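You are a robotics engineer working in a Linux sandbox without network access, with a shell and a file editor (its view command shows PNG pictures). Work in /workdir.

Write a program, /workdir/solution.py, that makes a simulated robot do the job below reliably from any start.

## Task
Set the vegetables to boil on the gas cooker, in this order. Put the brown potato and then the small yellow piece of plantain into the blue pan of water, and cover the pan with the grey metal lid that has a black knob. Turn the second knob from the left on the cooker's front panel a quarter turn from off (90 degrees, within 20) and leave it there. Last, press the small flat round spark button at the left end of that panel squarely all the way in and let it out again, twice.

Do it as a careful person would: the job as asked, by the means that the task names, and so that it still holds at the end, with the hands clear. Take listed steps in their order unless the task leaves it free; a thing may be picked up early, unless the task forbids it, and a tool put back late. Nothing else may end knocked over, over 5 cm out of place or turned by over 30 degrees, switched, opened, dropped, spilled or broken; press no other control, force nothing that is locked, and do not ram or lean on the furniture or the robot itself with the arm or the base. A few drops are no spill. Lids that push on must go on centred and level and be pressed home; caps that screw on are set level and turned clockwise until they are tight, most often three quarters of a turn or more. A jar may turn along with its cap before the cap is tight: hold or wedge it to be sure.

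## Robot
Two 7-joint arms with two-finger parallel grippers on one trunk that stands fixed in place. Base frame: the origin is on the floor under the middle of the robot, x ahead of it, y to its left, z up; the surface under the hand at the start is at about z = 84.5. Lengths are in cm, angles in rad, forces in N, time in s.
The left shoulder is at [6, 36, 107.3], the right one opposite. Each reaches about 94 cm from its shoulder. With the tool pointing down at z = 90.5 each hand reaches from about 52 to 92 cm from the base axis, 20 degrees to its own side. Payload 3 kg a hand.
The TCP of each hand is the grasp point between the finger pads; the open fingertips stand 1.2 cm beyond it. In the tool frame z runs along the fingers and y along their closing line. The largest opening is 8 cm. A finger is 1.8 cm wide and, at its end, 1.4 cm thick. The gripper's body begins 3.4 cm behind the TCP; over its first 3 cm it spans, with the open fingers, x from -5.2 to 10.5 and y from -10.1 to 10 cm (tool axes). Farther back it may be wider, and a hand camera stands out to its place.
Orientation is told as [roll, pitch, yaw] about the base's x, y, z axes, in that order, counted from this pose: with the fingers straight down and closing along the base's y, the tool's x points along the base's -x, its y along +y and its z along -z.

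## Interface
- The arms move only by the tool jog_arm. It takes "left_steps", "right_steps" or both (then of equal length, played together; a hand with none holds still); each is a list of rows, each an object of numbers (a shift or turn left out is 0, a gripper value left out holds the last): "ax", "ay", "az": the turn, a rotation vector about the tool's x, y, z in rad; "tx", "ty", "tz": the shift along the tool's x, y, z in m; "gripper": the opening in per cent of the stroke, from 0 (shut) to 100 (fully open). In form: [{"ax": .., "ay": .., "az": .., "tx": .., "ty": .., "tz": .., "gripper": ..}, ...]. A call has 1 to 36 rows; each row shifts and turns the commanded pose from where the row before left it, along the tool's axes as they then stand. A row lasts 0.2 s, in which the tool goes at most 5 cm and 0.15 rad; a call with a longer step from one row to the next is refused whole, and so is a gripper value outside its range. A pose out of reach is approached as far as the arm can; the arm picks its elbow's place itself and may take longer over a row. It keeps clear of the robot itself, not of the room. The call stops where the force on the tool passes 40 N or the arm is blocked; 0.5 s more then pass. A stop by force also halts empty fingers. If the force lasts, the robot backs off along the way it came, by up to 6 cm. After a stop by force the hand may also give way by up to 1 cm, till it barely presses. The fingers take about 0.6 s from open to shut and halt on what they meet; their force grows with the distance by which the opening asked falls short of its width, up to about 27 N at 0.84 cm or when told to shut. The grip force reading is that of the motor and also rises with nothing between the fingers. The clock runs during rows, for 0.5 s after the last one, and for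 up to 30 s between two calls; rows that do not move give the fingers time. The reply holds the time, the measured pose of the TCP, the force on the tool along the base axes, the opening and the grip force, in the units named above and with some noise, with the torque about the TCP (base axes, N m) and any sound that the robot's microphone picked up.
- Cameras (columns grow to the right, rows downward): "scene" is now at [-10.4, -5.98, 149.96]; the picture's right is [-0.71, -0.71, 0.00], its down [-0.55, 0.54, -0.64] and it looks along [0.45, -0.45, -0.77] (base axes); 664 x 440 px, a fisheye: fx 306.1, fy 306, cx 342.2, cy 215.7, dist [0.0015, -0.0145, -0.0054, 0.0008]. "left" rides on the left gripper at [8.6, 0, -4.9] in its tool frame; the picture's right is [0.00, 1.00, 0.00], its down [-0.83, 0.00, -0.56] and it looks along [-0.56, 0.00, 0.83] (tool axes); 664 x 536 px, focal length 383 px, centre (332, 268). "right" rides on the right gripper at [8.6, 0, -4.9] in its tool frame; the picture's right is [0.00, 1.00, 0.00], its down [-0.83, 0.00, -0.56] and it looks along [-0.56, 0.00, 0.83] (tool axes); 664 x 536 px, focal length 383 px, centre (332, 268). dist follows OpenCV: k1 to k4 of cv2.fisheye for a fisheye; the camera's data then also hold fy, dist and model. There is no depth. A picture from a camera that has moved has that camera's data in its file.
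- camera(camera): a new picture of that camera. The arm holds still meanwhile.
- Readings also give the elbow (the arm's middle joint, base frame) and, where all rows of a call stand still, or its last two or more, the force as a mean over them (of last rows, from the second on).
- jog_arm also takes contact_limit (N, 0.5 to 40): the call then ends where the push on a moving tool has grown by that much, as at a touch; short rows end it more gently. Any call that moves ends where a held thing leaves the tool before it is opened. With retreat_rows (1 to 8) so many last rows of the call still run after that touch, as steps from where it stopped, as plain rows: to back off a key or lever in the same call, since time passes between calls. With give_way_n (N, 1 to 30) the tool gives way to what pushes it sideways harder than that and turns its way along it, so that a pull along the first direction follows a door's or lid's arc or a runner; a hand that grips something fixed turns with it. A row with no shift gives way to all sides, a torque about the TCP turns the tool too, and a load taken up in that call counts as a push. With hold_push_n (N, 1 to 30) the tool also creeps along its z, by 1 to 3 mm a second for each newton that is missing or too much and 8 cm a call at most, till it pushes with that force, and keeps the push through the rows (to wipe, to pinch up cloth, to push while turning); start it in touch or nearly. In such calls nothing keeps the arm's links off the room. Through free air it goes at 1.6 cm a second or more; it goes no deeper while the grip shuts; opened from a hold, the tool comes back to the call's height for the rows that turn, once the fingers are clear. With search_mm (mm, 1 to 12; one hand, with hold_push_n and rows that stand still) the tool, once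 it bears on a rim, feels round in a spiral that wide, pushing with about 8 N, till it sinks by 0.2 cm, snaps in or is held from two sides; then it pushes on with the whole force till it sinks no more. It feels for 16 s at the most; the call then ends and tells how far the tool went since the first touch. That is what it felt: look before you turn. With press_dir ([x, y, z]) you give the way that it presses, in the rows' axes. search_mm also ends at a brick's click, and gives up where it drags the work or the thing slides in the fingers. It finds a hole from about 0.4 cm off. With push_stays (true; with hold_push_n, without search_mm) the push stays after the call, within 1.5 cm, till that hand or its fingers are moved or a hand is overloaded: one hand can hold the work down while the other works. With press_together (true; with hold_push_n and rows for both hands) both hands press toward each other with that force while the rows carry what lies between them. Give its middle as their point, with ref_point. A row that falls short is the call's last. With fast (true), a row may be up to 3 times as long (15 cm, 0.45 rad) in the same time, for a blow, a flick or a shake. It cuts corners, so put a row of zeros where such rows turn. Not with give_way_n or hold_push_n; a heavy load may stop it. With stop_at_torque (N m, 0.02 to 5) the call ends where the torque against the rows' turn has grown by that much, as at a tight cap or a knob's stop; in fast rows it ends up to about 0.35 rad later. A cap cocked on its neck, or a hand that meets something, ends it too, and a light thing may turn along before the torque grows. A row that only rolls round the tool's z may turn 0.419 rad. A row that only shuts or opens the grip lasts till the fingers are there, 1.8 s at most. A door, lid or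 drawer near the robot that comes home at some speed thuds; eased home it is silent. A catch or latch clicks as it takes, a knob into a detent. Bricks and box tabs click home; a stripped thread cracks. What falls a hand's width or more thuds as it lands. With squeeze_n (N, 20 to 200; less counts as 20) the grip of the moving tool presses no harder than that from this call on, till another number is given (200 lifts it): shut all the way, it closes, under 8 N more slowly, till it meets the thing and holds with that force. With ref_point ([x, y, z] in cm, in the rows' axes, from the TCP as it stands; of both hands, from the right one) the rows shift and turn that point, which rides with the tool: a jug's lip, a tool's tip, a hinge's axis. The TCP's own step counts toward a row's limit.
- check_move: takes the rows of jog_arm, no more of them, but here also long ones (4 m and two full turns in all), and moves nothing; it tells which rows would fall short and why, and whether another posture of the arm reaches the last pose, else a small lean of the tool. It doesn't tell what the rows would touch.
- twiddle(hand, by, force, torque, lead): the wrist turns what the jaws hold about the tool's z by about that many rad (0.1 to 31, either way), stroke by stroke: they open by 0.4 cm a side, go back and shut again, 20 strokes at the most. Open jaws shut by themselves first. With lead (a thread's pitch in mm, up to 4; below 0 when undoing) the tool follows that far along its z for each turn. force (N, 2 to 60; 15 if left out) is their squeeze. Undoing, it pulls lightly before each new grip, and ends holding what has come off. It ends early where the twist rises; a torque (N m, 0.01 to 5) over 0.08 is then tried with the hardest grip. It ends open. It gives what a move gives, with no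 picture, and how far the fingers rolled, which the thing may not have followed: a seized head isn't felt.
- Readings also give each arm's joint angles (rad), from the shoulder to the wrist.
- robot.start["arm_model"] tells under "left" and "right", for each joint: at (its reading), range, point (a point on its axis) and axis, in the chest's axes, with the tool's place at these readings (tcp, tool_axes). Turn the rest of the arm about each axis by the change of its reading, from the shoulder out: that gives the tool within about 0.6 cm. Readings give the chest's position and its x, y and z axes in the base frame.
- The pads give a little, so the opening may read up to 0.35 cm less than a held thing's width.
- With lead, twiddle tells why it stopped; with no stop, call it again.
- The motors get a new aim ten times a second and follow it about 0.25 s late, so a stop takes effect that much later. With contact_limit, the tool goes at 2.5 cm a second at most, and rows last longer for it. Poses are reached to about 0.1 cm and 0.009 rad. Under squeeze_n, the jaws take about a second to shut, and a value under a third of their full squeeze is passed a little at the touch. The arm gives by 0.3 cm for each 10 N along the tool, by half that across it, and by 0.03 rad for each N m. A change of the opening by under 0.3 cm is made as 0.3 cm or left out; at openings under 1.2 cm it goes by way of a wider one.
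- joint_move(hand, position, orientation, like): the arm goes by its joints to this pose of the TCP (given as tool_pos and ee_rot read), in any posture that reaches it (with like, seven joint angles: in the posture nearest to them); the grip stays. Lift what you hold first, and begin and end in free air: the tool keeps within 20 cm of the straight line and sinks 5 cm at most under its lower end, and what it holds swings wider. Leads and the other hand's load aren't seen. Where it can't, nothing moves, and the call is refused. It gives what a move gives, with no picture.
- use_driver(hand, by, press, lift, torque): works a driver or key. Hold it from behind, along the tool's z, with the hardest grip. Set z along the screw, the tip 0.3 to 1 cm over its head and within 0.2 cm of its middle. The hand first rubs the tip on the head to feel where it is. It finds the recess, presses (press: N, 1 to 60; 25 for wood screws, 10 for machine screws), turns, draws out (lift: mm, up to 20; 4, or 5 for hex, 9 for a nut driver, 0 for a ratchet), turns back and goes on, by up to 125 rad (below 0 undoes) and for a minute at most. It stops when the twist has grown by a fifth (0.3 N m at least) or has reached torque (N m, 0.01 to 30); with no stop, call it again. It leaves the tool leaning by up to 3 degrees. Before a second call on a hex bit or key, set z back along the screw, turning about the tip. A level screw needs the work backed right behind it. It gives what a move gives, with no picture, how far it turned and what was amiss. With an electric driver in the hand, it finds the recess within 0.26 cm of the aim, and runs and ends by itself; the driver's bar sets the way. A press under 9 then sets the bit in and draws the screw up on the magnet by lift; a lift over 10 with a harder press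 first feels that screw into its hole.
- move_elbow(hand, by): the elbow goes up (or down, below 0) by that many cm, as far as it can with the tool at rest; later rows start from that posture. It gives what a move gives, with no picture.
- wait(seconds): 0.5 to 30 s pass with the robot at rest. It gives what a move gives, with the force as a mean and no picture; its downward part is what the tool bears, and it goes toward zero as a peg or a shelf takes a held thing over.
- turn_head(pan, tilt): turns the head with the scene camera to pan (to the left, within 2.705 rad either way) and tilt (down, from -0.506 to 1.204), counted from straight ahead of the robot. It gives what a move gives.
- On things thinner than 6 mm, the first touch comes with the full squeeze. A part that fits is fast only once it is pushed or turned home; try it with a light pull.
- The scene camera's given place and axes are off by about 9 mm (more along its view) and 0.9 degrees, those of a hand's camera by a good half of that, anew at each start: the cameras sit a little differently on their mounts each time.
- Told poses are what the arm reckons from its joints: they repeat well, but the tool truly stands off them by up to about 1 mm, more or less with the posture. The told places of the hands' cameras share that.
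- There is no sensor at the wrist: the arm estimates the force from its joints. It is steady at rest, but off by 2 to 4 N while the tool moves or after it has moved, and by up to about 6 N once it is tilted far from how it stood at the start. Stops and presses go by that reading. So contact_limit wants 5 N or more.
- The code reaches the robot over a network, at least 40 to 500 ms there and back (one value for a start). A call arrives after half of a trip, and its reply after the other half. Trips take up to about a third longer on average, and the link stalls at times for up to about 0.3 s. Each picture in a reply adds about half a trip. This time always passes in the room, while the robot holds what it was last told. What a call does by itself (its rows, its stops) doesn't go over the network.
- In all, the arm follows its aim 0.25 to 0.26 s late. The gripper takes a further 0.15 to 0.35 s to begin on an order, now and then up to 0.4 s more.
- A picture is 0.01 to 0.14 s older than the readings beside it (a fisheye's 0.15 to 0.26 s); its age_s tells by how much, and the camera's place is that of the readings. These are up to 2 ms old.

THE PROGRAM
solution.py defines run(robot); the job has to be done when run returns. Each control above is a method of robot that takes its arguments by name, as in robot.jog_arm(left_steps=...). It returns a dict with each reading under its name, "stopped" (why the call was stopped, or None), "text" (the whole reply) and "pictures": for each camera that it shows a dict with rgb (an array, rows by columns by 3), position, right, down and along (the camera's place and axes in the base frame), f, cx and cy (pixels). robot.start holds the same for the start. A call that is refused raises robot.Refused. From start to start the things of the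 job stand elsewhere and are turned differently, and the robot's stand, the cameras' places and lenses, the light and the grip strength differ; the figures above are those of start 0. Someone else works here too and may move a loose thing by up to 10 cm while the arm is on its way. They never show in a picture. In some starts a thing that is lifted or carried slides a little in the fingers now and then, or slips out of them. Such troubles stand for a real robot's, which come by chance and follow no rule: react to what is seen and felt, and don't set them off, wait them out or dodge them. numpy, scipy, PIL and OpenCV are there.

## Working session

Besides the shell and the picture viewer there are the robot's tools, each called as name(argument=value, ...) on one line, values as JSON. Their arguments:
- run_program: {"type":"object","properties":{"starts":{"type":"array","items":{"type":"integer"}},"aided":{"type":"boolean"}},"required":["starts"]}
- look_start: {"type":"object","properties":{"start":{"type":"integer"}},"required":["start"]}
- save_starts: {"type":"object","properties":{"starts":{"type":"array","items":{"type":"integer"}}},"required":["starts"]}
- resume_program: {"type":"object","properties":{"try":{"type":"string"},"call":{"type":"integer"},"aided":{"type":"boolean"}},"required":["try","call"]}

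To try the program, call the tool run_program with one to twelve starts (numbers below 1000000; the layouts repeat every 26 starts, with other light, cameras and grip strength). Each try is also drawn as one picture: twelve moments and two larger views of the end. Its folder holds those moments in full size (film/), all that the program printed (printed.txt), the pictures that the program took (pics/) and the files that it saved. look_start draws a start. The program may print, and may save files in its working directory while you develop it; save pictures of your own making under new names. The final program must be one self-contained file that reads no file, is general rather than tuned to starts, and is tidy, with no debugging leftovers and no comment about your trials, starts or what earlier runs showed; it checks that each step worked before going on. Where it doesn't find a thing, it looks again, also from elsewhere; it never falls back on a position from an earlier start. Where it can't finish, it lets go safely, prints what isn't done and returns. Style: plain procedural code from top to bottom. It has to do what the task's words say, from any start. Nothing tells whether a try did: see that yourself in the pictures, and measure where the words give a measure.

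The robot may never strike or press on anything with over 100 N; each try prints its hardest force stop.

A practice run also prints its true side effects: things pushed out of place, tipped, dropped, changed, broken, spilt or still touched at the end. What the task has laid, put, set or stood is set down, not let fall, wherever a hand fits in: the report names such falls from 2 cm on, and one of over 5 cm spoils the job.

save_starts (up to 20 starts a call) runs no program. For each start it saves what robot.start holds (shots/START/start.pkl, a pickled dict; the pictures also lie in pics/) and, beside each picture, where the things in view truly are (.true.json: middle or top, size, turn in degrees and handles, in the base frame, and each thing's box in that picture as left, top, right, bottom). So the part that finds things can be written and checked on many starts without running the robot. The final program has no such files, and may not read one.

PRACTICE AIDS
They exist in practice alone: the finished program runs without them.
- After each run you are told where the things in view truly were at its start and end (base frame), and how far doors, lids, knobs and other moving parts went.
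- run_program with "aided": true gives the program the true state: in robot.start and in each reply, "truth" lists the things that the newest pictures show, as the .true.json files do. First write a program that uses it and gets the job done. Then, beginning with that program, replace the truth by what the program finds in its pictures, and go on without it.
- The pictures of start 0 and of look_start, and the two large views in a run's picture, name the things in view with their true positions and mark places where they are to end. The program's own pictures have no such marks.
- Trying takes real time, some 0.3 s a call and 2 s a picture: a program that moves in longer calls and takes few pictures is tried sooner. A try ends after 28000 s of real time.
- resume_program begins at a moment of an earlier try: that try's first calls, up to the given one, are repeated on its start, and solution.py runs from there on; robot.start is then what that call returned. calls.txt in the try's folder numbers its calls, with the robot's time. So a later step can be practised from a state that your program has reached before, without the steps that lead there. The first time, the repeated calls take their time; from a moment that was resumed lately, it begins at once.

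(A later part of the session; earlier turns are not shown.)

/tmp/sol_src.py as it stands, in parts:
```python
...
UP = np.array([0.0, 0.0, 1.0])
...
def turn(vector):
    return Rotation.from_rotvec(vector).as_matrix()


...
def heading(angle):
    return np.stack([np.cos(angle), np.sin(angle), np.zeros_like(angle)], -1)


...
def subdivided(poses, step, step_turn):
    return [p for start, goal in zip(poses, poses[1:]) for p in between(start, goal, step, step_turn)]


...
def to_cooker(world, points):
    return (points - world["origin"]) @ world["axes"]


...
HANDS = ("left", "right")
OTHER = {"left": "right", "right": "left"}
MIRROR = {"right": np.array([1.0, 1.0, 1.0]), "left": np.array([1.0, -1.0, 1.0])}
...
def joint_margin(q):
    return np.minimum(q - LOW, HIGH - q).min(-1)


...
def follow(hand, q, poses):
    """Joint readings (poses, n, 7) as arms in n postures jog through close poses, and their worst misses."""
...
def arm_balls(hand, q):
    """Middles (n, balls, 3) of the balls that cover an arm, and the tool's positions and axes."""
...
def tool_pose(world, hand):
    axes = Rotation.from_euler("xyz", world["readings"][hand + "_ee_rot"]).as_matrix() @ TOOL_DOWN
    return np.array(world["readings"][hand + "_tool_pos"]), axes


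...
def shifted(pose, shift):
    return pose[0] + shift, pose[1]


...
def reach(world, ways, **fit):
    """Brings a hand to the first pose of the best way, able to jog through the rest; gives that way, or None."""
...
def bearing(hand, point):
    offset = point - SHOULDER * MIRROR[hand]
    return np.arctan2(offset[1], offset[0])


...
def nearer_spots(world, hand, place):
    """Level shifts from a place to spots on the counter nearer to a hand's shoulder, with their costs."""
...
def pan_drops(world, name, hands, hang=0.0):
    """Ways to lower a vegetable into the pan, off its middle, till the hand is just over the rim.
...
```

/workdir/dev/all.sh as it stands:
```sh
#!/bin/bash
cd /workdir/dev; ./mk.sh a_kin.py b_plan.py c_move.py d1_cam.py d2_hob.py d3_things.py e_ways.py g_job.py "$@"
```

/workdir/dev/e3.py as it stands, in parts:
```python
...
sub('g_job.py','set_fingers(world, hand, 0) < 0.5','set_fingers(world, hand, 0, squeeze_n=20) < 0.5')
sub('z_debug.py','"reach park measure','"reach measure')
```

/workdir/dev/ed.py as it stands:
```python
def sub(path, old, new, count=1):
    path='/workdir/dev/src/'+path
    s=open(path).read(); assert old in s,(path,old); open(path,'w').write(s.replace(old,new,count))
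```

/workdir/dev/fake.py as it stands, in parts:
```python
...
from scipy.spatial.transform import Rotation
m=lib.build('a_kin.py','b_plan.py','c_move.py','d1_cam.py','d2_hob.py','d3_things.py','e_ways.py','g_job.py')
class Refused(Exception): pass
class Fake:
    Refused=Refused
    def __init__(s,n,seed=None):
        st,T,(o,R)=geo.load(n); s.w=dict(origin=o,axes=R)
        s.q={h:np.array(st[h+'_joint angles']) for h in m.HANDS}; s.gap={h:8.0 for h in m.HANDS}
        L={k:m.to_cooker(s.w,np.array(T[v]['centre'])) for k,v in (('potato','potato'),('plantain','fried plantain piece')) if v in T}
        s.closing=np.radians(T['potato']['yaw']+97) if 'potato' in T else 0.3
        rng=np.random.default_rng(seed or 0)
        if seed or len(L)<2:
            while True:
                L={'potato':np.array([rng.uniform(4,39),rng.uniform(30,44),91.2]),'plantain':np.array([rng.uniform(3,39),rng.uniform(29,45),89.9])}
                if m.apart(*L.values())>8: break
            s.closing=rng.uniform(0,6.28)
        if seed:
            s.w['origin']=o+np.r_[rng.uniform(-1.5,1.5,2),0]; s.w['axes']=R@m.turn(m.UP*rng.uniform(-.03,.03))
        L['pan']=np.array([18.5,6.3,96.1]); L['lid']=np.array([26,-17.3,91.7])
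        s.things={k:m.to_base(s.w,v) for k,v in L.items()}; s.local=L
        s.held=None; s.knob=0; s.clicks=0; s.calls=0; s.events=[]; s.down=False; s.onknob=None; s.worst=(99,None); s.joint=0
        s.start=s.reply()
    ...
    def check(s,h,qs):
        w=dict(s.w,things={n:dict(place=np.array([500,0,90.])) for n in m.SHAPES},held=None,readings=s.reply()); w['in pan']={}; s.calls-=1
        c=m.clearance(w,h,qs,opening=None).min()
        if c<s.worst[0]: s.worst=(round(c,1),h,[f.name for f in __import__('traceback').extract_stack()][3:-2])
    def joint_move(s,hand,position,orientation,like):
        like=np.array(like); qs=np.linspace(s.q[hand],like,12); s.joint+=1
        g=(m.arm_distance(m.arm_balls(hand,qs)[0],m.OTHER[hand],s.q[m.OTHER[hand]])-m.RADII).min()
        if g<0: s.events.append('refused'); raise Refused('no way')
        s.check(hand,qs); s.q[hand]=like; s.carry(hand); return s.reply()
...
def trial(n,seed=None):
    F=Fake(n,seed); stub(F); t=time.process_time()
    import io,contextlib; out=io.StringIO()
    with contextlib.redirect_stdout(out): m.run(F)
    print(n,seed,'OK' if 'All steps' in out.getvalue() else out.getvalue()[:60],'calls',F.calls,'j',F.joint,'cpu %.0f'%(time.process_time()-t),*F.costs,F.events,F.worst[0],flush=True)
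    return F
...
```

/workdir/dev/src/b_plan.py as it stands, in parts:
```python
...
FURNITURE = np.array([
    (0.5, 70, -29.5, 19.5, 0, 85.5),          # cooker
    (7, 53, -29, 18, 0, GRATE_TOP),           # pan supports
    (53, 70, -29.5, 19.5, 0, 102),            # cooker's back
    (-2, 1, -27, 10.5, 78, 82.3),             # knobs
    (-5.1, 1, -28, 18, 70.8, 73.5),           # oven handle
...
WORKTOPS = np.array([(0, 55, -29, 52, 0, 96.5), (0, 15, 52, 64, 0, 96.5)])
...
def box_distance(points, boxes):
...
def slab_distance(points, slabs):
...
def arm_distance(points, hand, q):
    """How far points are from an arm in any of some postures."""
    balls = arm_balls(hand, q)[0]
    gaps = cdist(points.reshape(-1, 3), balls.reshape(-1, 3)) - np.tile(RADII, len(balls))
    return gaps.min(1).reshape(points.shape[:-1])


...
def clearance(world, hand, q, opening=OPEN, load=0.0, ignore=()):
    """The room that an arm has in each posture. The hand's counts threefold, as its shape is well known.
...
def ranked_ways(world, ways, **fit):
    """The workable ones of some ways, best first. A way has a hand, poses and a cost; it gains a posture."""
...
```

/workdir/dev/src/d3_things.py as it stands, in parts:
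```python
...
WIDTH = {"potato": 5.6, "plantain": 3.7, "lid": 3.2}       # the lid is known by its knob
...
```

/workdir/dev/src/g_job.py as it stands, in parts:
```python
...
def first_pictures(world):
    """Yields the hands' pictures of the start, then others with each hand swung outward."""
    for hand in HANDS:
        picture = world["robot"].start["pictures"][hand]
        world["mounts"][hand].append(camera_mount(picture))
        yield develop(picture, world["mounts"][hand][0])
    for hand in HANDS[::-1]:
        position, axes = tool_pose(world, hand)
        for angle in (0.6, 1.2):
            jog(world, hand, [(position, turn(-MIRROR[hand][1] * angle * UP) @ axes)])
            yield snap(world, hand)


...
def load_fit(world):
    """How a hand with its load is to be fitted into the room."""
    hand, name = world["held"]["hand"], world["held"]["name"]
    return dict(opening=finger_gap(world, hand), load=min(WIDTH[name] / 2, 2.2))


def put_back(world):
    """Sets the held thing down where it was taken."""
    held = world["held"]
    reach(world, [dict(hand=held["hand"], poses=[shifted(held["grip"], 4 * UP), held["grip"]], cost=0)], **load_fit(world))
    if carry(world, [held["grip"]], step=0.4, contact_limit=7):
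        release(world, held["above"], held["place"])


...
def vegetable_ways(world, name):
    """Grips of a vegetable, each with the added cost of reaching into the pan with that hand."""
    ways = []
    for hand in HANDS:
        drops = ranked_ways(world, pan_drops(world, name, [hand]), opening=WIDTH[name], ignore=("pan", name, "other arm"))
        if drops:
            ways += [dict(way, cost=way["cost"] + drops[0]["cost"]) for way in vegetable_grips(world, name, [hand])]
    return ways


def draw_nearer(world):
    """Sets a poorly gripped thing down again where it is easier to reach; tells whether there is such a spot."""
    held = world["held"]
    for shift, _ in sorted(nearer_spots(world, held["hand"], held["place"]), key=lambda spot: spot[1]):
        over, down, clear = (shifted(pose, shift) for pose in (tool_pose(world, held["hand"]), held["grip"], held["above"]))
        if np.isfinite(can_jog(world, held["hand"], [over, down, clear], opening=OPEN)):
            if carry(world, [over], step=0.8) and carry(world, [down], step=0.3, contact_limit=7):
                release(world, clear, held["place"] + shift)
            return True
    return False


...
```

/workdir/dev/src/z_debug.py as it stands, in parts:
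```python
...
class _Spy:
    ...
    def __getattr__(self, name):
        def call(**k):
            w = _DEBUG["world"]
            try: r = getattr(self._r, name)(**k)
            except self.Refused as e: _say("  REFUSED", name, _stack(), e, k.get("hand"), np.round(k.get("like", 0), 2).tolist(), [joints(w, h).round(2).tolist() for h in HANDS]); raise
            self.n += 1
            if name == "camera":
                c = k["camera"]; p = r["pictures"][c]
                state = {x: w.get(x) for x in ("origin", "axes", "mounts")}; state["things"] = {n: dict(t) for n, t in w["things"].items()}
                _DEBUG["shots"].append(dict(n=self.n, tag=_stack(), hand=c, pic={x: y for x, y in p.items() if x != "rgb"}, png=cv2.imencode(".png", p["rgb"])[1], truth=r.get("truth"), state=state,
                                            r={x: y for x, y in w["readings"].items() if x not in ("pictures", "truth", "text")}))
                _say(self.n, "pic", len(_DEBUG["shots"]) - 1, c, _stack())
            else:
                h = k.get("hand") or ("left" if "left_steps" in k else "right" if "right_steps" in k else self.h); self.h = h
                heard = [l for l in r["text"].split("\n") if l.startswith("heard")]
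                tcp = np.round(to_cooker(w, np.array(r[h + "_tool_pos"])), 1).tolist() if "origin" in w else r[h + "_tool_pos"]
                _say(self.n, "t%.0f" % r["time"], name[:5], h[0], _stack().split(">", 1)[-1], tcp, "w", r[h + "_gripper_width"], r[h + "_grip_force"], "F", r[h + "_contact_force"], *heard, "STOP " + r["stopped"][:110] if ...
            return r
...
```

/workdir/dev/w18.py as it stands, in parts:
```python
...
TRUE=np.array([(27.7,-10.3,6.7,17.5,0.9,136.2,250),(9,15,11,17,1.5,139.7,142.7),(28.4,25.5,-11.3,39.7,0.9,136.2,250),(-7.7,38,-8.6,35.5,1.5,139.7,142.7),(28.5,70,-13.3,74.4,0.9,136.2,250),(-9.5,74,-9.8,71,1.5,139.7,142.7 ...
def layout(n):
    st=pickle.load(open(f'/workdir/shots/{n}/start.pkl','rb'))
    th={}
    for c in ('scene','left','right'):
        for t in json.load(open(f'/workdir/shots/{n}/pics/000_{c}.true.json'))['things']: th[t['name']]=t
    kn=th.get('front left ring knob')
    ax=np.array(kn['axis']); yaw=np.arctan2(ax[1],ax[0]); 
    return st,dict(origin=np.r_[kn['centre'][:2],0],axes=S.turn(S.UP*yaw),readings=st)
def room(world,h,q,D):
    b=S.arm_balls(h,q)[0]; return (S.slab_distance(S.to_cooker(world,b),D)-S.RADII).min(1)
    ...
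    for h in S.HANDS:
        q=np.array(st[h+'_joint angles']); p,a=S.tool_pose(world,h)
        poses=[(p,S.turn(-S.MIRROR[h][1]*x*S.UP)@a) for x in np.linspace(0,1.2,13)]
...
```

```bash
cd /workdir/runs; for d in 12[4-7]_start*; do n=${d#*start}; echo "$((n%26)) $d $(grep find_hob $d/log.txt | sed 's/.*-> \[\([0-9.]*\),.*/\1/' | tr '\n' ' ')"; done | sort -n; cat ../dev/src/d2_hob.py
```

```text
0 126_start234 0.06 0.28 
0 127_start260 0.07 0.22 
1 126_start235 0.07 0.07 0.13 0.24 
2 127_start262 0.14 0.34 
3 126_start237 0.06 0.33 
4 126_start238 0.06 0.34 
4 127_start264 0.02 0.3 
5 127_start265 0.17 0.34 
6 127_start266 0.12 0.31 
7 127_start267 0.14 0.3 
8 127_start268 0.2 0.3 
9 126_start243 0.07 0.29 
9 127_start269 0.06 0.29 
10 126_start244 0.06 0.22 
12 126_start246 0.09 0.33 
12 127_start272 0.04 0.34 
13 124_start221 0.09 0.25 
13 126_start247 0.05 0.29 
13 127_start273 0.06 0.22 
14 124_start222 0.08 0.28 
15 124_start223 0.12 0.35 
16 126_start250 0.15 0.31 
16 127_start250 0.16 0.31 
16 127_start276 0.13 0.29 
17 124_start225 0.11 0.3 
18 124_start226 0.06 0.32 
18 125_start252 0.05 0.29 
19 126_start253 0.06 0.22 
20 124_start228 0.14 0.33 
21 125_start229 0.16 0.34 
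22 125_start230 0.06 0.33 
23 125_start231 0.17 0.3 
24 125_start232 0.18 0.31 
25 125_start233 0.16 0.31 
# ---------------------------------------------------------------- seeing the cooker

HOB = np.array([29.85, -5.3, 87.35])          # the middle of the pan supports
KNOB, BUTTON = np.array([0.0, 0.0, 79.8]), np.array([0.4, 15.3, 79.7])
PANEL_IN, PANEL_UP, PANEL_LEFT = np.array([(0.976, 0.0, -0.22), (0.22, 0.0, 0.976), (0.0, 1.0, 0.0)])
KNOB_STEP, KNOB_TOP, MARK_RADIUS = 8.0, 1.75, 1.21


def support_bars():
    """The black bars of the pan supports, as pairs of level points from the hob's middle."""
    bars = []
    for burner in itertools.product((-11.45, 11.45), (-11.75, 11.75)):
        for u, v in itertools.product((-1, 0, 1), repeat=2):
            rim = np.array([u * (10.8 if u * burner[0] > 0 else 11.45), v * 10.9])
            if u and v:
                bars += [(burner + rim, burner + rim * share) for share in ((0.37, 0.37), (0, 1), (1, 0))]
            elif u or v:
                bars.append((burner + rim, burner + rim * 0.21))
    return np.array(bars)


def match_hob(picture, middle, half, step, yaws):
    """The best match of the pan supports round a place, facing the robot: its score, middle and yaw."""
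    grid = level_grid(at_height(middle, HOB[2]), half + 33, step)
    light = values_at(picture["tones"].mean(2), project(picture, grid))
    disc = cv2.getStructuringElement(cv2.MORPH_ELLIPSE, (int(0.8 / step) * 2 + 1,) * 2)
    ridges = np.minimum(cv2.morphologyEx(np.nan_to_num(light), cv2.MORPH_BLACKHAT, disc), 0.6) * np.isfinite(light)
    size, matches = round(33 / step), []
    places = grid[size:-size, size:-size]
    for yaw in yaws:
        pattern = np.zeros((2 * size + 1,) * 2, np.uint8)
        bars = (support_bars() @ turn(yaw * UP)[:2, :2].T / step + size) * 16
        cv2.polylines(pattern, np.round(bars).astype(np.int32), False, 255, 1, cv2.LINE_AA, shift=4)
        pattern = gaussian_filter(pattern / np.float32(255), 0.3 / step)
        pattern -= gaussian_filter(pattern, 1.0 / step)
        scores = cv2.matchTemplate(ridges, pattern / np.maximum(pattern, 0).sum(), cv2.TM_CCORR)
        scores *= unit(places[..., :2]) @ heading(yaw)[:2] > 0.6
        matches.append((scores.max(), places.reshape(-1, 3)[scores.argmax()], yaw))
    return max(matches, key=lambda match: match[0])


def find_hob(picture):
    """How well a picture shows the hob, with the origin and the axes that it gives to the cooker's frame."""
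    _, middle, yaw = match_hob(picture, picture["position"], 85, 0.4, np.radians(np.arange(-90, 90, 2)))
    score, middle, yaw = match_hob(picture, middle, 1.5, 0.1, yaw + np.radians(np.arange(-2, 2, 0.25)))
    return score, middle - turn(yaw * UP) @ HOB, turn(yaw * UP)


def red_mark(world, picture, top):
    """The column and row of the red mark near the middle of a knob's top, or None."""
    pixels = project(picture, to_base(world, top + level_grid(0, 3.2, 0.04)[..., :2] @ [PANEL_LEFT, PANEL_UP]))
    red, green, blue = np.moveaxis(values_at(np.log(picture["rgb"] + np.float32(40)), pixels), -1, 0)
    redness = cv2.morphologyEx(np.nan_to_num(red - np.maximum(green, blue)), cv2.MORPH_TOPHAT, np.ones((13, 13)))
    redness = gaussian_filter(redness, 1.5)
    patches = label(redness > redness.max() / 2)[0]
    mark = patches == patches.flat[redness.argmax()]
    return pixels[mark].mean(0) if redness.max() > 0.13 and 60 < mark.sum() < 280 else None


def read_panel(world, picture):
    """Sets the cooker's frame right by the first and third knobs; gives the second one's angle, or None."""
    tops = KNOB - KNOB_TOP * PANEL_IN + KNOB_STEP * np.outer((1, -1, 0), PANEL_LEFT)
    marks = [red_mark(world, picture, top) for top in tops]
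    if any(mark is None for mark in marks):
        return None

    def frame(x):
        return dict(origin=to_base(world, x[:3]), axes=world["axes"] @ turn(x[3] * UP))

    def misfits(x):
        pointers = np.array([PANEL_UP, PANEL_UP, np.cos(x[4]) * PANEL_UP - np.sin(x[4]) * PANEL_LEFT])
        return np.r_[(project(picture, to_base(frame(x), tops + MARK_RADIUS * pointers)) - marks).ravel(), 4 * x[2]]

    fit = least_squares(misfits, [0, 0, 0, 0, np.pi / 3])
    if np.abs(fit.fun).max() > 4:
        return None
    world.update(frame(fit.x * [1, 1, 0, 1, 1]))
    return fit.x[4]
```

```bash
cd /workdir/dev; cat > w19.py <<'E'
from w18 import *
for n in range(26):
    st,world=layout(n); out=[]
    for h,back in (('left',7),('right',0),('right',2)):
        q=np.array(st[h+'_joint angles']); p,a=S.tool_pose(world,h)
        p2=p-back*S.heading(S.bearing(h,p))
        poses=S.subdivided([(p,a)]+[(p2,S.turn(-S.MIRROR[h][1]*x*S.UP)@a) for x in (0.6,1.2)],1,0.05)
        tr=S.follow(h,q[None],[(p,a)]+poses)[0][:,0]
        r=room(world,h,tr,TRUE)
        b=S.arm_balls(h,tr)[0]; oth=(S.arm_distance(b,S.OTHER[h],np.array(st[S.OTHER[h]+'_joint angles']))-S.RADII).min()
        out.append(f"{h} {r[0]:.1f} -> {r.min():.1f} margin {S.joint_margin(tr).min():.2f} other {oth:.0f}")
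    print(n,*out,sep=' | ')
E
python w19.py
```

```text
0 | left 12.2 -> 12.2 margin -0.01 other 15 | right 5.2 -> 1.4 margin 0.75 other 15 | right 5.2 -> 3.2 margin 0.72 other 14
1 | left 16.5 -> 16.5 margin 0.15 other 28 | right 15.0 -> 14.2 margin 0.85 other 26 | right 15.0 -> 14.8 margin 0.80 other 25
2 | left 1.2 -> 1.2 margin 0.63 other 23 | right 17.1 -> 14.3 margin 0.72 other 23 | right 17.1 -> 15.9 margin 0.72 other 23
3 | left 1.9 -> 1.9 margin 0.53 other 18 | right 10.9 -> 8.3 margin 0.67 other 18 | right 10.9 -> 9.8 margin 0.68 other 18
4 | left 0.6 -> 0.6 margin 0.63 other 45 | right 19.9 -> 17.1 margin 0.95 other 46 | right 19.9 -> 18.5 margin 0.89 other 46
5 | left 2.5 -> 2.5 margin 0.40 other 18 | right 18.5 -> 15.8 margin 0.74 other 17 | right 18.5 -> 17.3 margin 0.69 other 17
6 | left 2.1 -> 2.1 margin 0.62 other 28 | right 15.0 -> 12.0 margin 0.74 other 28 | right 15.0 -> 13.7 margin 0.75 other 27
7 | left 3.3 -> 3.3 margin 0.73 other 27 | right 9.5 -> 6.8 margin 0.65 other 27 | right 9.5 -> 8.4 margin 0.66 other 27
8 | left 0.1 -> 0.1 margin 0.57 other 23 | right 21.9 -> 18.9 margin 0.54 other 23 | right 21.9 -> 20.8 margin 0.56 other 23
9 | left 2.6 -> 2.6 margin 0.70 other 38 | right 19.4 -> 16.3 margin 0.86 other 44 | right 19.4 -> 17.9 margin 0.86 other 44
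10 | left 0.0 -> 0.0 margin 0.08 other 20 | right 5.8 -> 1.4 margin 0.86 other 19 | right 5.8 -> 3.3 margin 0.82 other 18
11 | left 6.5 -> 6.5 margin 0.64 other 34 | right 21.8 -> 18.8 margin 0.53 other 39 | right 21.8 -> 20.7 margin 0.55 other 39
12 | left 0.2 -> 0.2 margin 0.33 other 16 | right 9.0 -> 6.8 margin 0.76 other 16 | right 9.0 -> 8.0 margin 0.76 other 15
13 | left 2.2 -> 2.2 margin 0.09 other 24 | right 25.7 -> 24.5 margin 0.71 other 22 | right 25.7 -> 25.5 margin 0.66 other 22
14 | left 3.5 -> 3.5 margin 0.66 other 19 | right 14.8 -> 11.8 margin 0.39 other 17 | right 14.8 -> 13.8 margin 0.40 other 17
15 | left 1.7 -> 1.7 margin 0.61 other 23 | right 11.2 -> 8.2 margin 0.62 other 22 | right 11.2 -> 10.0 margin 0.63 other 21
16 | left 7.6 -> 7.6 margin 0.66 other 37 | right 28.2 -> 25.2 margin 0.73 other 42 | right 28.2 -> 27.0 margin 0.75 other 41
17 | left 0.9 -> 0.9 margin 0.59 other 22 | right 17.1 -> 14.3 margin 0.75 other 22 | right 17.1 -> 15.9 margin 0.76 other 22
18 | left 1.9 -> 1.9 margin 0.64 other 27 | right 17.6 -> 14.6 margin 0.77 other 27 | right 17.6 -> 16.4 margin 0.78 other 27
19 | left 3.0 -> 3.0 margin 0.14 other 23 | right 7.3 -> 3.8 margin 0.77 other 21 | right 7.3 -> 5.5 margin 0.73 other 21
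20 | left 1.6 -> 1.6 margin 0.66 other 23 | right 11.9 -> 9.0 margin 0.53 other 22 | right 11.9 -> 10.8 margin 0.53 other 21
21 | left 1.7 -> 1.7 margin 0.64 other 18 | right 15.2 -> 12.5 margin 0.61 other 18 | right 15.2 -> 14.2 margin 0.63 other 18
22 | left -0.2 -> -0.2 margin 0.52 other 27 | right 7.1 -> 4.4 margin 0.49 other 26 | right 7.1 -> 6.1 margin 0.49 other 26
23 | left 3.5 -> 3.5 margin 0.56 other 22 | right 14.9 -> 11.9 margin 0.70 other 20 | right 14.9 -> 13.7 margin 0.71 other 20
24 | left 1.7 -> 1.7 margin 0.62 other 25 | right 6.5 -> 6.1 margin 0.68 other 25 | right 6.5 -> 6.5 margin 0.68 other 24
25 | left 4.7 -> 4.7 margin 0.71 other 22 | right 13.3 -> 10.5 margin 0.57 other 22 | right 13.3 -> 12.2 margin 0.57 other 22
```

```bash
cd /workdir/dev; python - <<'E'
from ed import sub
sub('g_job.py','''then others with each hand swung outward."""''','''then others with each hand drawn back and swung outward."""''')
sub('g_job.py','''    for hand in HANDS[::-1]:
        position, axes = tool_pose(world, hand)
        for angle in (0.6, 1.2):
''','''    for hand, back in (("right", 2), ("left", 7)):
        position, axes = tool_pose(world, hand)
        position -= back * heading(bearing(hand, position))
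        for angle in (0.6, 1.2):
''')
s=open('fake.py').read()
if 'TRUE' not in s:
    s=s.replace("class Refused(Exception): pass","class Refused(Exception): pass\nTRUE=np.array([(27.7,-10.3,6.7,17.5,0.9,136.2,250),(9,15,11,17,1.5,139.7,142.7),(28.4,25.5,-11.3,39.7,0.9,136.2,250),(-7.7,38,-8.6,35.5,1.5,139.7,142.7),(28.5,70,-13.3,74.4,0.9,136.2,250),(-9.5,74,-9.8,71,1.5,139.7,142.7)])")
    s=s.replace("        c=m.clearance(w,h,qs,opening=None).min()\n","        c=m.clearance(w,h,qs,opening=None).min()\n        d=(m.slab_distance(m.to_cooker(s.w,m.arm_balls(h,qs)[0]),TRUE)-m.RADII).min(1)\n        if h not in s.first: s.first[h]=(round(d[0],1),round(d.min(),1),round(d[-1],1))\n        else: s.door=min(s.door,round(d.min(),1))\n")
    s=s.replace("s.held=None; s.knob=0;","s.first={}; s.door=99; s.held=None; s.knob=0;")
    s=s.replace("F.events,F.worst[0],flush=True)","F.events,F.worst[0],'first',*F.first.get('left',()),'door',F.door,flush=True)")
    s=s.replace("qs=np.linspace(s.q[hand],like,12)","qs=np.linspace(s.q[hand],like,30)")
    open('fake.py','w').write(s)
E
nproc; time (seq 0 25 | xargs -P 4 -n 1 env OMP_NUM_THREADS=1 OPENBLAS_NUM_THREADS=1 python fake.py 2>&1 | sort -n)
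```

```text
2
0 None OK calls 135 j 47 cpu 14 taker1 lower2 taker1 lower2 taker3 turnl9 presl1 [] 1.0 first 12.1 9.3 11.4 door 3.3
1 None OK calls 138 j 49 cpu 15 taker1 lower1 taker2 lower1 taker2 turnr5 presr5 [] 2.4 first 16.5 16.5 20.1 door 3.3
2 None OK calls 155 j 68 cpu 16 takel4 lowel2 takel6 lowel5 taker4 turnr1 presr1 [] 0.3 first 1.2 1.2 5.3 door 3.3
3 None OK calls 149 j 61 cpu 15 takel2 lowel1 taker2 lower1 taker2 turnl1 presl0 [] 0.3 first 1.8 1.8 7.4 door 3.2
4 None OK calls 141 j 52 cpu 13 takel6 lowel4 taker2 lower1 taker2 turnl1 presl0 [] -0.8 first 0.5 0.5 6.4 door 3.3
5 None OK calls 146 j 60 cpu 15 takel1 lowel1 taker2 lower1 taker2 turnl1 presl0 [] 0.9 first 2.4 2.4 15.8 door 3.3
6 None OK calls 140 j 52 cpu 13 takel1 lowel1 taker2 lower1 taker2 turnr1 presr1 [] 0.6 first 2.1 2.1 17.5 door 3.3
7 None OK calls 159 j 74 cpu 16 takel1 lowel1 takel2 lowel2 taker2 turnr1 presr1 [] 2.0 first 3.3 3.3 10.8 door 3.3
8 None OK calls 128 j 40 cpu 11 takel2 lowel1 takel1 lowel1 taker2 turnr1 presr1 [] -0.9 first 0.1 0.1 8.2 door 3.3
9 None OK calls 141 j 55 cpu 14 takel6 lowel5 taker3 lower1 taker2 turnl1 presl0 [] 1.2 first 2.6 2.6 12.8 door 3.3
10 None OK calls 124 j 33 cpu 13 taker1 lower1 taker2 lower2 taker3 turnl3 presl1 [] -0.6 first 0.1 0.1 7.3 door 3.3
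11 None OK calls 119 j 28 cpu 11 takel1 lowel1 takel2 lowel2 taker3 turnr1 presr1 [] 2.2 first 6.5 6.3 19.3 door 3.7
12 None OK calls 142 j 55 cpu 13 taker1 lower1 takel11 lowel9 taker2 turnl1 presl0 [] -1.4 first 0.2 0.2 6.7 door 3.3
13 None OK calls 130 j 43 cpu 15 taker15 lower5 taker1 lower1 taker5 turnr2 presr3 [] 0.9 first 2.2 2.2 10.0 door 2.8
14 None OK calls 122 j 32 cpu 11 takel3 lowel1 takel2 lowel2 taker3 turnr1 presr1 [] 1.9 first 3.5 3.5 8.3 door 3.5
15 None OK calls 161 j 72 cpu 17 takel1 lowel1 takel4 lowel3 taker2 turnr1 presr1 [] 0.2 first 1.6 1.6 7.3 door 3.1
16 None OK calls 141 j 53 cpu 12 takel13 lowel6 taker9 lower5 taker3 turnr2 presr1 [] 2.1 first 7.7 7.7 8.4 door 3.0
17 None OK calls 145 j 58 cpu 13 takel1 lowel1 taker3 lower1 taker2 turnl1 presl0 [] -0.5 first 0.9 0.9 8.0 door 3.3
18 None OK calls 143 j 55 cpu 13 takel1 lowel1 taker4 lower1 taker2 turnr1 presr1 [] 0.5 first 1.9 1.9 17.1 door 3.3
19 None OK calls 143 j 52 cpu 13 taker2 lower2 taker1 lower1 taker2 turnl3 presl1 [] 1.5 first 3.0 3.0 9.8 door 3.3
20 None OK calls 144 j 57 cpu 12 taker2 lower1 takel8 lowel5 taker4 turnr1 presr1 [] 0.1 first 1.6 1.6 18.2 door 3.3
21 None OK calls 161 j 74 cpu 14 takel2 lowel1 takel4 lowel4 taker2 turnr1 presr1 [] 0.4 first 1.7 1.7 16.5 door 3.3
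22 None OK calls 132 j 44 cpu 10 takel3 lowel1 takel2 lowel1 taker2 turnr1 presr1 [] -1.0 first -0.2 -0.2 11.0 door 3.3
23 None OK calls 144 j 56 cpu 12 takel1 lowel1 taker4 lower1 taker2 turnr1 presr1 [] 2.0 first 3.5 3.5 9.6 door 3.3
24 None OK calls 160 j 72 cpu 13 takel1 lowel2 takel4 lowel4 taker2 turnr1 presr1 [] 0.3 first 1.7 1.7 16.7 door 3.3
25 None OK calls 120 j 29 cpu 10 takel1 lowel1 takel2 lowel2 taker3 turnr1 presr1 [] 2.7 first 4.7 4.4 5.7 door 3.9
real	2m58.509s
user	5m49.329s
sys	0m3.499s
```

```bash
cd /workdir/dev; python - <<'E'
from ed import sub
sub('z_debug.py','''if l.startswith("heard")]''','''if not l.startswith(("time", "left_", "right_", "chest", "head pan", "stops so far", "stopped"))]''')
E
./all.sh; cat mk.sh; wc -l ../solution.py; awk 'length>120{print FILENAME":"FNR": "length}' src/[a-eg]*.py; python -m pyflakes ../solution.py 2>&1 | head; python - <<'E'
import ast,re
s=open('/workdir/solution.py').read(); t=ast.parse(s)
names=set()
for n in t.body:
    if isinstance(n,ast.FunctionDef): names.add(n.name)
    elif isinstance(n,ast.Assign):
        for x in ast.walk(n.targets[0]):
            if isinstance(x,ast.Name): names.add(x.id)
    elif isinstance(n,(ast.Import,ast.ImportFrom)):
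        for a in n.names: names.add(a.asname or a.name)
for n in sorted(names):
    if len(re.findall(r'\b'+n+r'\b',s))<2: print('unused',n)
for f in t.body:
    if isinstance(f,ast.FunctionDef):
        used={x.id for x in ast.walk(f) if isinstance(x,ast.Name) and isinstance(x.ctx,ast.Load)}
        for a in f.args.args:
            if a.arg not in used: print('unused arg',f.name,a.arg)
        for x in ast.walk(f):
            if isinstance(x,ast.Name) and isinstance(x.ctx,ast.Store) and x.id not in used and x.id!='_': print('unused var',f.name,x.id)
E
cat src/d1_cam.py src/d3_things.py
```

```text
#!/bin/bash
cd /workdir/dev/src
out=/workdir/solution.py
for f in "$@"; do cat $f; echo; echo; done | cat -s > /dev/null
python - "$@" <<'P'
import sys
open('/workdir/solution.py','w').write("\n\n\n".join(open(f).read().strip("\n") for f in sys.argv[1:])+"\n")
P
python -m pyflakes $out 2>/dev/null || python -m py_compile $out
1408 ../solution.py
src/d3_things.py:46: 121
src/g_job.py:205: 123
src/g_job.py:216: 122
src/g_job.py:226: 124
python3.13: No module named pyflakes
unused run
# ---------------------------------------------------------------- the hands' cameras

CAMERA_PLACE = np.array([8.6, 0.0, -4.9])     # in the tool's frame, as are its right, down and along
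CAMERA_AXES = np.array([(0.0, 1.0, 0.0), (-0.8269, 0.0, -0.5623), (-0.5623, 0.0, 0.8269)]).T
MOUNT_PLAY = np.array([0.3, 0.3, 0.6, 0.006, 0.006, 0.006])

# Edges of an open finger's black tip, from end to end in the tool's frame, and the points taken on each. The first
# shows against the room, and so counts least; the others show against the white finger.
FINGER_EDGES = np.array([((0.79, 4.35, 1.075), (0.79, 4.9, 1.075)), ((0.88, 4.98, 0.65), (0.88, 4.98, -0.55)),
                         ((0.65, 4.78, -0.62), (-0.55, 4.78, -0.62))])
EDGE_POINTS = (6, 40, 40)


def remounted(picture, position, axes, mount):
    """The picture as taken from a camera pose that is shifted and turned a little in its own axes."""
    return dict(picture, position=position + axes @ mount[:3], axes=axes @ turn(mount[3:]))


def project(picture, points):
    """The columns and rows at which points show; far outside the picture for points behind the camera."""
    local = (points - picture["position"]) @ picture["axes"]
    slopes = np.where(local[..., 2:] > 1, local[..., :2] / np.maximum(local[..., 2:], 1), 50)
    return picture["f"] * slopes + [picture["cx"] - 0.5, picture["cy"] - 0.5]


def sight_lines(picture, pixels):
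    slopes = (pixels - np.array([picture["cx"] - 0.5, picture["cy"] - 0.5])) / picture["f"]
    return np.concatenate([slopes, np.ones_like(slopes[..., :1])], -1) @ picture["axes"].T


def on_level(picture, lines, z):
    """Where lines of sight meet a height; very far off for those that don't go down."""
    return picture["position"] + lines * (z - picture["position"][2]) / np.minimum(lines[..., 2:], -1e-3)


def level_grid(middle, half, step):
    """A square table of points round a middle, with x along its rows and y along its columns."""
    offsets = np.arange(-half, half + step / 2, step)
    return middle + np.stack([*np.meshgrid(offsets, offsets), np.zeros((len(offsets),) * 2)], -1)


def values_at(image, pixels):
    """An image's values at a table of columns and rows, with NaN outside it."""
    return cv2.remap(image, pixels.astype(np.float32), None, cv2.INTER_LINEAR, borderValue=(np.nan,) * 4)


def steepest_rise(profiles, offsets):
    """For each row of values: the offset at which it rises most steeply, and that slope."""
    slopes = gaussian_filter1d(np.nan_to_num(np.gradient(profiles, offsets, axis=1)), 2, axis=1)
    return offsets[slopes.argmax(1)], slopes.max(1)


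def camera_mount(picture):
    """How a hand's camera is shifted and turned on its mount, from the open fingers in its picture."""
    grey = gaussian_filter(picture["rgb"].mean(2, dtype=np.float32), 0.7)
    edges = [np.linspace(*edge * [1, side, 1], count)[::side]
             for side in (-1, 1) for edge, count in zip(FINGER_EDGES, EDGE_POINTS)]
    points, ahead = np.vstack(edges), np.vstack([np.gradient(edge, axis=0) for edge in edges])

    def outline(mount, shifts=0.0):
        view = remounted(picture, CAMERA_PLACE, CAMERA_AXES, mount)
        pixels = project(view, points - shifts)
        return pixels, unit(project(view, points - shifts + ahead) - pixels)[..., ::-1] * [1, -1]

    shifts = np.array(list(itertools.product(*[np.arange(-1.2, 1.21, 0.1)] * 2, np.arange(-2.4, 2.41, 0.2))))
    pixels, normals = outline(np.zeros(6), (shifts @ CAMERA_AXES.T)[:, None])
    contrast = values_at(grey, pixels + 4 * normals) - values_at(grey, pixels - 4 * normals)
    mount = np.r_[shifts[np.nan_to_num(np.clip(contrast, -50, 80), nan=30).mean(1).argmax()], 0, 0, 0]
    for span in (8, 3):
        pixels, normals = outline(mount)
        offsets = np.arange(-span, span + 0.1, 0.2)
        found, slope = steepest_rise(values_at(grey, pixels[:, None] + offsets[:, None] * normals[:, None]), offsets)
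        seen = pixels + found[:, None] * normals
        mount = least_squares(lambda x: np.r_[dot(seen - outline(x)[0], normals)[slope > 10] / 0.4, x / MOUNT_PLAY],
                              mount, loss="soft_l1", x_scale=MOUNT_PLAY).x
    return mount


def develop(picture, mount, opening=OPEN):
    """Adds the camera's true pose to a picture, and its red, green and blue on a scale of ratios of light."""
    smooth = cv2.GaussianBlur(picture["rgb"].astype(np.float32), (0, 0), 0.8)
    tones = np.log((smooth + 6) / (280 - smooth))
    tips = np.array([(0.8, side * opening / 2, 1.3) for side in (-1, 1)])
    (left, top), (right, _) = project(remounted(picture, CAMERA_PLACE, CAMERA_AXES, mount), tips).astype(int)
    tones[top:, :left] = tones[top:, right:] = np.nan
    axes = np.stack([picture["right"], picture["down"], picture["along"]], 1)
    return remounted(dict(picture, tones=tones), np.array(picture["position"]), axes, mount)


def snap(world, hand):
    picture, mounts = world["robot"].camera(camera=hand)["pictures"][hand], world["mounts"][hand]
    if finger_gap(world, hand) > OPEN - 0.05 and len(mounts) < 7:
        mounts.append(camera_mount(picture))
    return develop(picture, np.median(mounts, axis=0), finger_gap(world, hand))
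# ---------------------------------------------------------------- seeing the loose things

PAN_RADIUS, PAN_RIM, LID_KNOB_RISE = 6.9, 96.1, 4.1
WIDTH = {"potato": 5.6, "plantain": 3.7, "lid": 3.2}       # the lid is known by its knob

# The height of a thing's middle on a worktop, a radius within it, one beyond it and its least contrast in tint.
LOOKS = {"potato": (91.2, 1.6, 5.4, 0.3), "plantain": (89.9, 0.9, 3.1, 0.6), "lid": (91.7, 0.9, 2.5, 1.2)}
RISE = {"potato": 0.7, "plantain": -0.2, "lid": 0.1}        # of a thing's middle over that of its outlines
AROUND = heading(np.linspace(0, 2 * np.pi, 72, endpoint=False))


def tint(world, picture, name):
    """An image that is high where a picture has the colour of a thing; the orange floor is blanked."""
    red, green, blue = np.moveaxis(picture["tones"], -1, 0)
    if name == "lid":
        return -(red + green + blue) / 3
    lines = sight_lines(picture, np.moveaxis(np.indices(red.shape)[::-1], 0, -1))
    counter, hob = (to_cooker(world, on_level(picture, lines, z)) for z in (COUNTER_TOP, 84))
    worktop = (counter[..., 0] > -1) & (counter[..., 1] > 27) | (hob[..., 0] > 3) & (np.abs(hob[..., 1] + 5) < 24)
    if name == "plantain":
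        return np.minimum(green - blue, 0.75 * (red - blue)) * worktop
    return (red - blue) * (worktop & (green - (red + blue) / 2 < 0.25))


def view_grid(picture, z, step):
    """The points of a level table that show in a picture, with their columns and rows."""
    aim = on_level(picture, picture["axes"][:, 2], z)
    grid = level_grid(aim, min(1.1 * np.linalg.norm(aim - picture["position"]), 50), step)
    return grid, project(picture, grid)


def glimpse(world, picture, name, near=None):
    """The place over a worktop where a patch of a thing's colour and size stands out most, or None.

    If a place is given, patches count the more the nearer they are to it.
    """
    height, inner, outer, least = LOOKS[name]
    grid, pixels = view_grid(picture, height if near is None else near[2], 0.25)
    scale = picture["f"] / np.linalg.norm(grid - picture["position"], axis=-1, keepdims=True)
    image = cv2.GaussianBlur(tint(world, picture, name), (0, 0), 1.5)
    inside, outside = (np.array([values_at(image, pixels + radius * scale * way[:2]) for way in AROUND[::4]])
                       for radius in (inner, outer))
    contrasts = np.sort(np.minimum(inside - outside, 1.8), axis=0)
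    scores = np.nan_to_num(contrasts[1:5].mean(0) - 0.1 * np.ptp(inside, axis=0)) * np.isfinite(contrasts[10])
    local = to_cooker(world, grid)
    scores *= (scores > least) & (box_distance(local * [1, 1, 0.5], WORKTOPS) < 0) & (box_distance(local, FURNITURE) > 0)
    if near is not None:
        scores /= 10 + np.linalg.norm(grid - near, axis=-1)
    return grid.reshape(-1, 3)[scores.argmax()] if scores.any() else None


def sight(world, picture, name, near):
    """Where a thing's middle shows at the height of a place, with its outline if all of it shows; or None."""
    place = glimpse(world, picture, name, near)
    if place is None:
        return None
    image, (_, inner, outer, _) = tint(world, picture, name), LOOKS[name]
    radii = np.arange(inner, outer, 0.03)
    for _ in range(2):
        line = unit(place - picture["position"])
        across = unit(np.cross(picture["axes"][:, 1], line))
        ways = AROUND[:, :2] @ np.array([across, np.cross(line, across)])
        profiles = values_at(image, project(picture, place + radii[:, None] * ways[:, None]))
        if np.isnan(profiles[:, len(radii) // 2]).any():
            return dict(place=place, outline=None, eye=picture["position"])
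        low, high = np.nanpercentile(profiles[:, -8:], 70), np.percentile(profiles[:, :4], 15)
        within = np.clip((profiles - low) / (high - low), 0.3, 0.7)
        extent = median_filter(steepest_rise(-within, radii)[0], 5, mode="wrap")
        middle = 2 / 3 * extent ** 3 @ ways / (extent ** 2).sum()
        place = on_level(picture, place + middle - picture["position"], near[2])
    return dict(place=place, outline=extent[:, None] * ways - middle, eye=picture["position"])


def widths_and_slants(place, sightings):
    """A thing's width along each level heading, and how far from opposite the fingers would touch it there."""
    rises, spans = [], []
    for seen in sightings:
        line = seen["place"] - seen["eye"]
        rises.append(-AROUND @ line / line[2])
        outline = seen["outline"] * (place[2] - seen["eye"][2]) / line[2]
        spans.append(np.ptp(outline @ unit(AROUND + rises[-1][:, None] * UP).T, axis=0))
    spans, rise = gaussian_filter1d(spans, 2, mode="wrap"), np.mean(rises, axis=0)
    upward = ((rises - rise) * spans).sum(0) / ((rises - rise) ** 2).sum(0)
    widths = spans.mean(0) - upward * rise
    sideways = (np.roll(widths, 1) - np.roll(widths, -1)) * len(AROUND) / (4 * np.pi)
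    return widths, np.hypot(upward, sideways) / widths


def measure(name, sightings):
    """A thing's place, and the heading to close along if that matters, from three sightings that agree; or None."""
    eyes = np.array([seen["eye"] for seen in sightings])
    lines = unit(np.array([seen["place"] for seen in sightings]) - eyes)
    across = np.eye(3) - lines[:, :, None] * lines[:, None]
    place = np.linalg.solve(across.sum(0), np.einsum("nij,nj->i", across, eyes))
    misfit = np.linalg.norm(np.cross(lines, place - eyes), axis=1).max()
    widths, slants = widths_and_slants(place, sightings)
    if misfit > 0.7 or not 85 < place[2] < 103 or not 0.65 < widths.min() / WIDTH[name] < 1.3:
        return None
    closing = None
    if name == "potato":
        closing = 2 * np.pi * (slants + 0.15 * widths).argmin() / len(AROUND)
    elif name == "plantain" and widths.min() < WIDTH[name] - 0.35:
        closing = 2 * np.pi * widths.argmin() / len(AROUND) + np.pi / 2
    return dict(place=place + RISE[name] * UP, closing=closing)


def pan_rim(picture):
    """The middle of the pan's blue rim, or None where it doesn't show."""
    grid, pixels = view_grid(picture, PAN_RIM, 0.15)
    blue = picture["tones"][..., 2] - picture["tones"][..., 0]
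    level = np.nan_to_num(np.clip(values_at(blue, pixels), 0, 0.6))
    rings = (cv2.dilate(level, np.ones((3, 3))), PAN_RADIUS + 0.1), (-level, PAN_RADIUS - 0.7)
    scores = sum(np.roll(image, -np.round(radius / 0.15 * way[1::-1]).astype(int), (0, 1))
                 for way in AROUND[::2] for image, radius in rings)
    place = grid.reshape(-1, 3)[scores.argmax()]
    radii = PAN_RADIUS + np.arange(-0.9, 0.7, 0.02)
    extent, slope = steepest_rise(values_at(blue, project(picture, place + radii[:, None] * AROUND[:, None])), radii)
    edge = (place + extent[:, None] * AROUND)[:, :2]
    fit = least_squares(lambda x: np.where(slope > 0.8, np.linalg.norm(edge - x[:2], axis=1) - x[2], 1),
                        [*place[:2], PAN_RADIUS], loss="cauchy", f_scale=0.1)
    found = (np.abs(fit.fun) < 0.2).sum() > 26 and abs(fit.x[2] - PAN_RADIUS) < 0.5
    return at_height(fit.x, PAN_RIM) if found else None


def pan_handle(pictures, rim):
    """The heading of the pan's handle: a bright stem and then a black bar."""
    ways = heading(np.radians(np.arange(0, 360, 2.0)))[:, None]
    spine, scores = rim - 0.8 * UP + np.arange(8.5, 20, 0.5)[:, None] * ways, 0
    for picture in pictures:
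        light = np.array([values_at(picture["tones"].mean(2), project(picture, spine + side * np.cross(UP, ways)))
                          for side in (-1.6, -0.7, 0, 0.7, 1.6)])
        contrasts = np.minimum(light[0], light[4]) - light[1:4].mean(0)
        contrasts[:, :4] = light[1:4, :, :2].max((0, 2))[:, None] - light[1:4, :, 4:8].mean(0) - 0.5
        scores += np.nan_to_num(np.clip(contrasts, -0.6, 1.0)).sum(1)
    return ways[gaussian_filter1d(scores, 1, mode="wrap").argmax(), 0]


def knob_from_aside(picture, place):
    """Whether a picture from low down is black at a place, as the lid's knob is, and brighter round it."""
    knob, lid = (values_at(picture["tones"].mean(2), project(picture, place + radius * AROUND[None] - drop * UP))
                 for radius, drop in ((1.0, 0.0), (4.5, 2.2)))
    return unit(picture["position"] - place)[2] < 0.7 and np.nanpercentile(lid, 70) - np.percentile(knob, 75) > 1.0


def plantain_in_hand(world, hand):
    position, axes = tool_pose(world, hand)
    picture = snap(world, hand)
    pixels = project(picture, position + level_grid(0, 0.7, 0.1) @ picture["axes"].T + 0.8 * axes[:, 2])
    red, green, blue = np.nanmedian(values_at(picture["tones"], pixels), axis=(0, 1))
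    return green - blue > 0.75 and green - (red + blue) / 2 > 0.1
```

```bash
cd /workdir/dev; python - <<'E'
from ed import sub
sub('d3_things.py','''    scores *= (scores > least) & (box_distance(local * [1, 1, 0.5], WORKTOPS) < 0) & (box_distance(local, FURNITURE) > 0)
''','''    possible = (box_distance(local * [1, 1, 0.5], WORKTOPS) < 0) & (box_distance(local, FURNITURE) > 0)
    scores *= possible & (scores > least)
''')
sub('g_job.py','''    reach(world, [dict(hand=held["hand"], poses=[shifted(held["grip"], 4 * UP), held["grip"]], cost=0)], **load_fit(world))
''','''    poses = [shifted(held["grip"], 4 * UP), held["grip"]]
    reach(world, [dict(hand=held["hand"], poses=poses, cost=0)], **load_fit(world))
''')
sub('g_job.py','''        drops = ranked_ways(world, pan_drops(world, name, [hand]), opening=WIDTH[name], ignore=("pan", name, "other arm"))
''','''        drops = ranked_ways(world, pan_drops(world, name, [hand]), opening=WIDTH[name],
                            ignore=("pan", name, "other arm"))
''')
sub('g_job.py','''    for shift, _ in sorted(nearer_spots(world, held["hand"], held["place"]), key=lambda spot: spot[1]):
        over, down, clear = (shifted(pose, shift) for pose in (tool_pose(world, held["hand"]), held["grip"], held["above"]))
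''','''    poses = tool_pose(world, held["hand"]), held["grip"], held["above"]
    for shift, _ in sorted(nearer_spots(world, held["hand"], held["place"]), key=lambda spot: spot[1]):
        over, down, clear = (shifted(pose, shift) for pose in poses)
''')
E
./all.sh z_debug.py; awk 'length>120{print FILENAME":"FNR": "length}' src/[a-eg]*.py; cat w12.py; cat w8.py; cat shots.py
```

```text
import sys, glob, os, numpy as np, shots
from multiprocessing import Pool
src="\n\n".join(open('src/'+f).read() for f in "a_kin.py b_plan.py c_move.py d1_cam.py d2_hob.py d3_things.py e_ways.py g_job.py".split())
src=src.replace("    local = to_cooker(world, grid)\n    scores *=","    LAST.update(s=scores.copy(),g=grid)\n    local = to_cooker(world, grid)\n    scores *=")
S={'LAST':{}}; exec(src,S)
def one(d):
    D=shots.run(os.path.basename(d)); out=[]; stage=0; last=''
    for i,s in enumerate(D['shots']):
        if s['tag'].endswith('lower_into_pan>snap'):
            stage=2 if s['r'][s['hand']+'_gripper_width']<4 else 1
        if 'view_pan>' in s['tag'] and not d.endswith('226'):
            h=s['hand']; p=S['develop'](shots.pic(s),np.median(s['state']['mounts'][h],axis=0),s['r'][h+'_gripper_width']); rim=S['pan_rim'](p)
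            if rim is None: continue
            row=[]
            for name in ('potato','plantain'):
                g=S['glimpse'](s['state'],p,name); L=S['LAST']; m=np.linalg.norm((L['g']-rim)[...,:2],axis=-1)<6.9
                row+= [L['s'][m].max(), g is not None and S['apart'](g,rim)<6.9]
            out.append((os.path.basename(d),i,stage,*row))
    return out
if __name__=='__main__':
    with Pool(2) as P: R=sum(P.map(one,sorted(sum((glob.glob(f'/workdir/runs/{a}_*') for a in sys.argv[1:]),[]))),[])
    for st in range(3):
        A=np.array([r[3:] for r in R if r[2]==st],float)
        print(st,len(A),'potato',np.percentile(A[:,0],[0,5,50,95,100]).round(2),A[:,1].mean().round(3),'plantain',np.percentile(A[:,2],[0,5,50,95,100]).round(2),A[:,3].mean().round(3))
    print([r[:2] for r in R if (r[2]>=1)!=r[4] or (r[2]==2)!=r[6]])
import shots, sheet, sys, glob, os
ims=[];T=[]
for d in sorted(glob.glob(f'/workdir/runs/{sys.argv[1]}_*')):
    D=shots.run(os.path.basename(d)); s=[s for s in D['shots'] if 'view_pan>' in s['tag']][-1]
    ims.append(shots.pic(s)['rgb'][...,::-1].copy()); T.append(os.path.basename(d))
sheet.sheet(ims,'/workdir/view/a.png',3 if len(ims)<7 else 4,420 if len(ims)<7 else 320,T)
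import pickle, cv2, numpy as np
def run(name):
    d = pickle.load(open(f'/workdir/runs/{name}/data.pkl','rb'))
    return d
def pic(s):
    p = dict(s['pic']); p['rgb'] = cv2.imdecode(s['png'], 1); return p
```

```bash
cd /workdir/dev; sed -i 's/src=src.replace("    local = to_cooker(world, grid)\\n    scores \*=","    LAST.update(s=scores.copy(),g=grid)\\n    local = to_cooker(world, grid)\\n    scores \*=")/src=src.replace("    local = to_cooker(world, grid)\\n    possible","    LAST.update(s=scores.copy(),g=grid)\\n    local = to_cooker(world, grid)\\n    possible")/' w12.py; OMP_NUM_THREADS=1 python w12.py 124 125 126 127; python w8.py 127
```

```text
0 99 potato [-0.    0.    0.03  0.05  0.08] 0.0 plantain [0.   0.01 0.01 0.03 0.03] 0.0
1 99 potato [0.59 0.83 1.04 1.16 1.23] 1.0 plantain [0.04 0.1  0.17 0.33 0.5 ] 0.0
2 105 potato [0.53 0.69 1.01 1.15 1.19] 1.0 plantain [0.61 0.79 1.14 1.36 1.41] 1.0
[]
```

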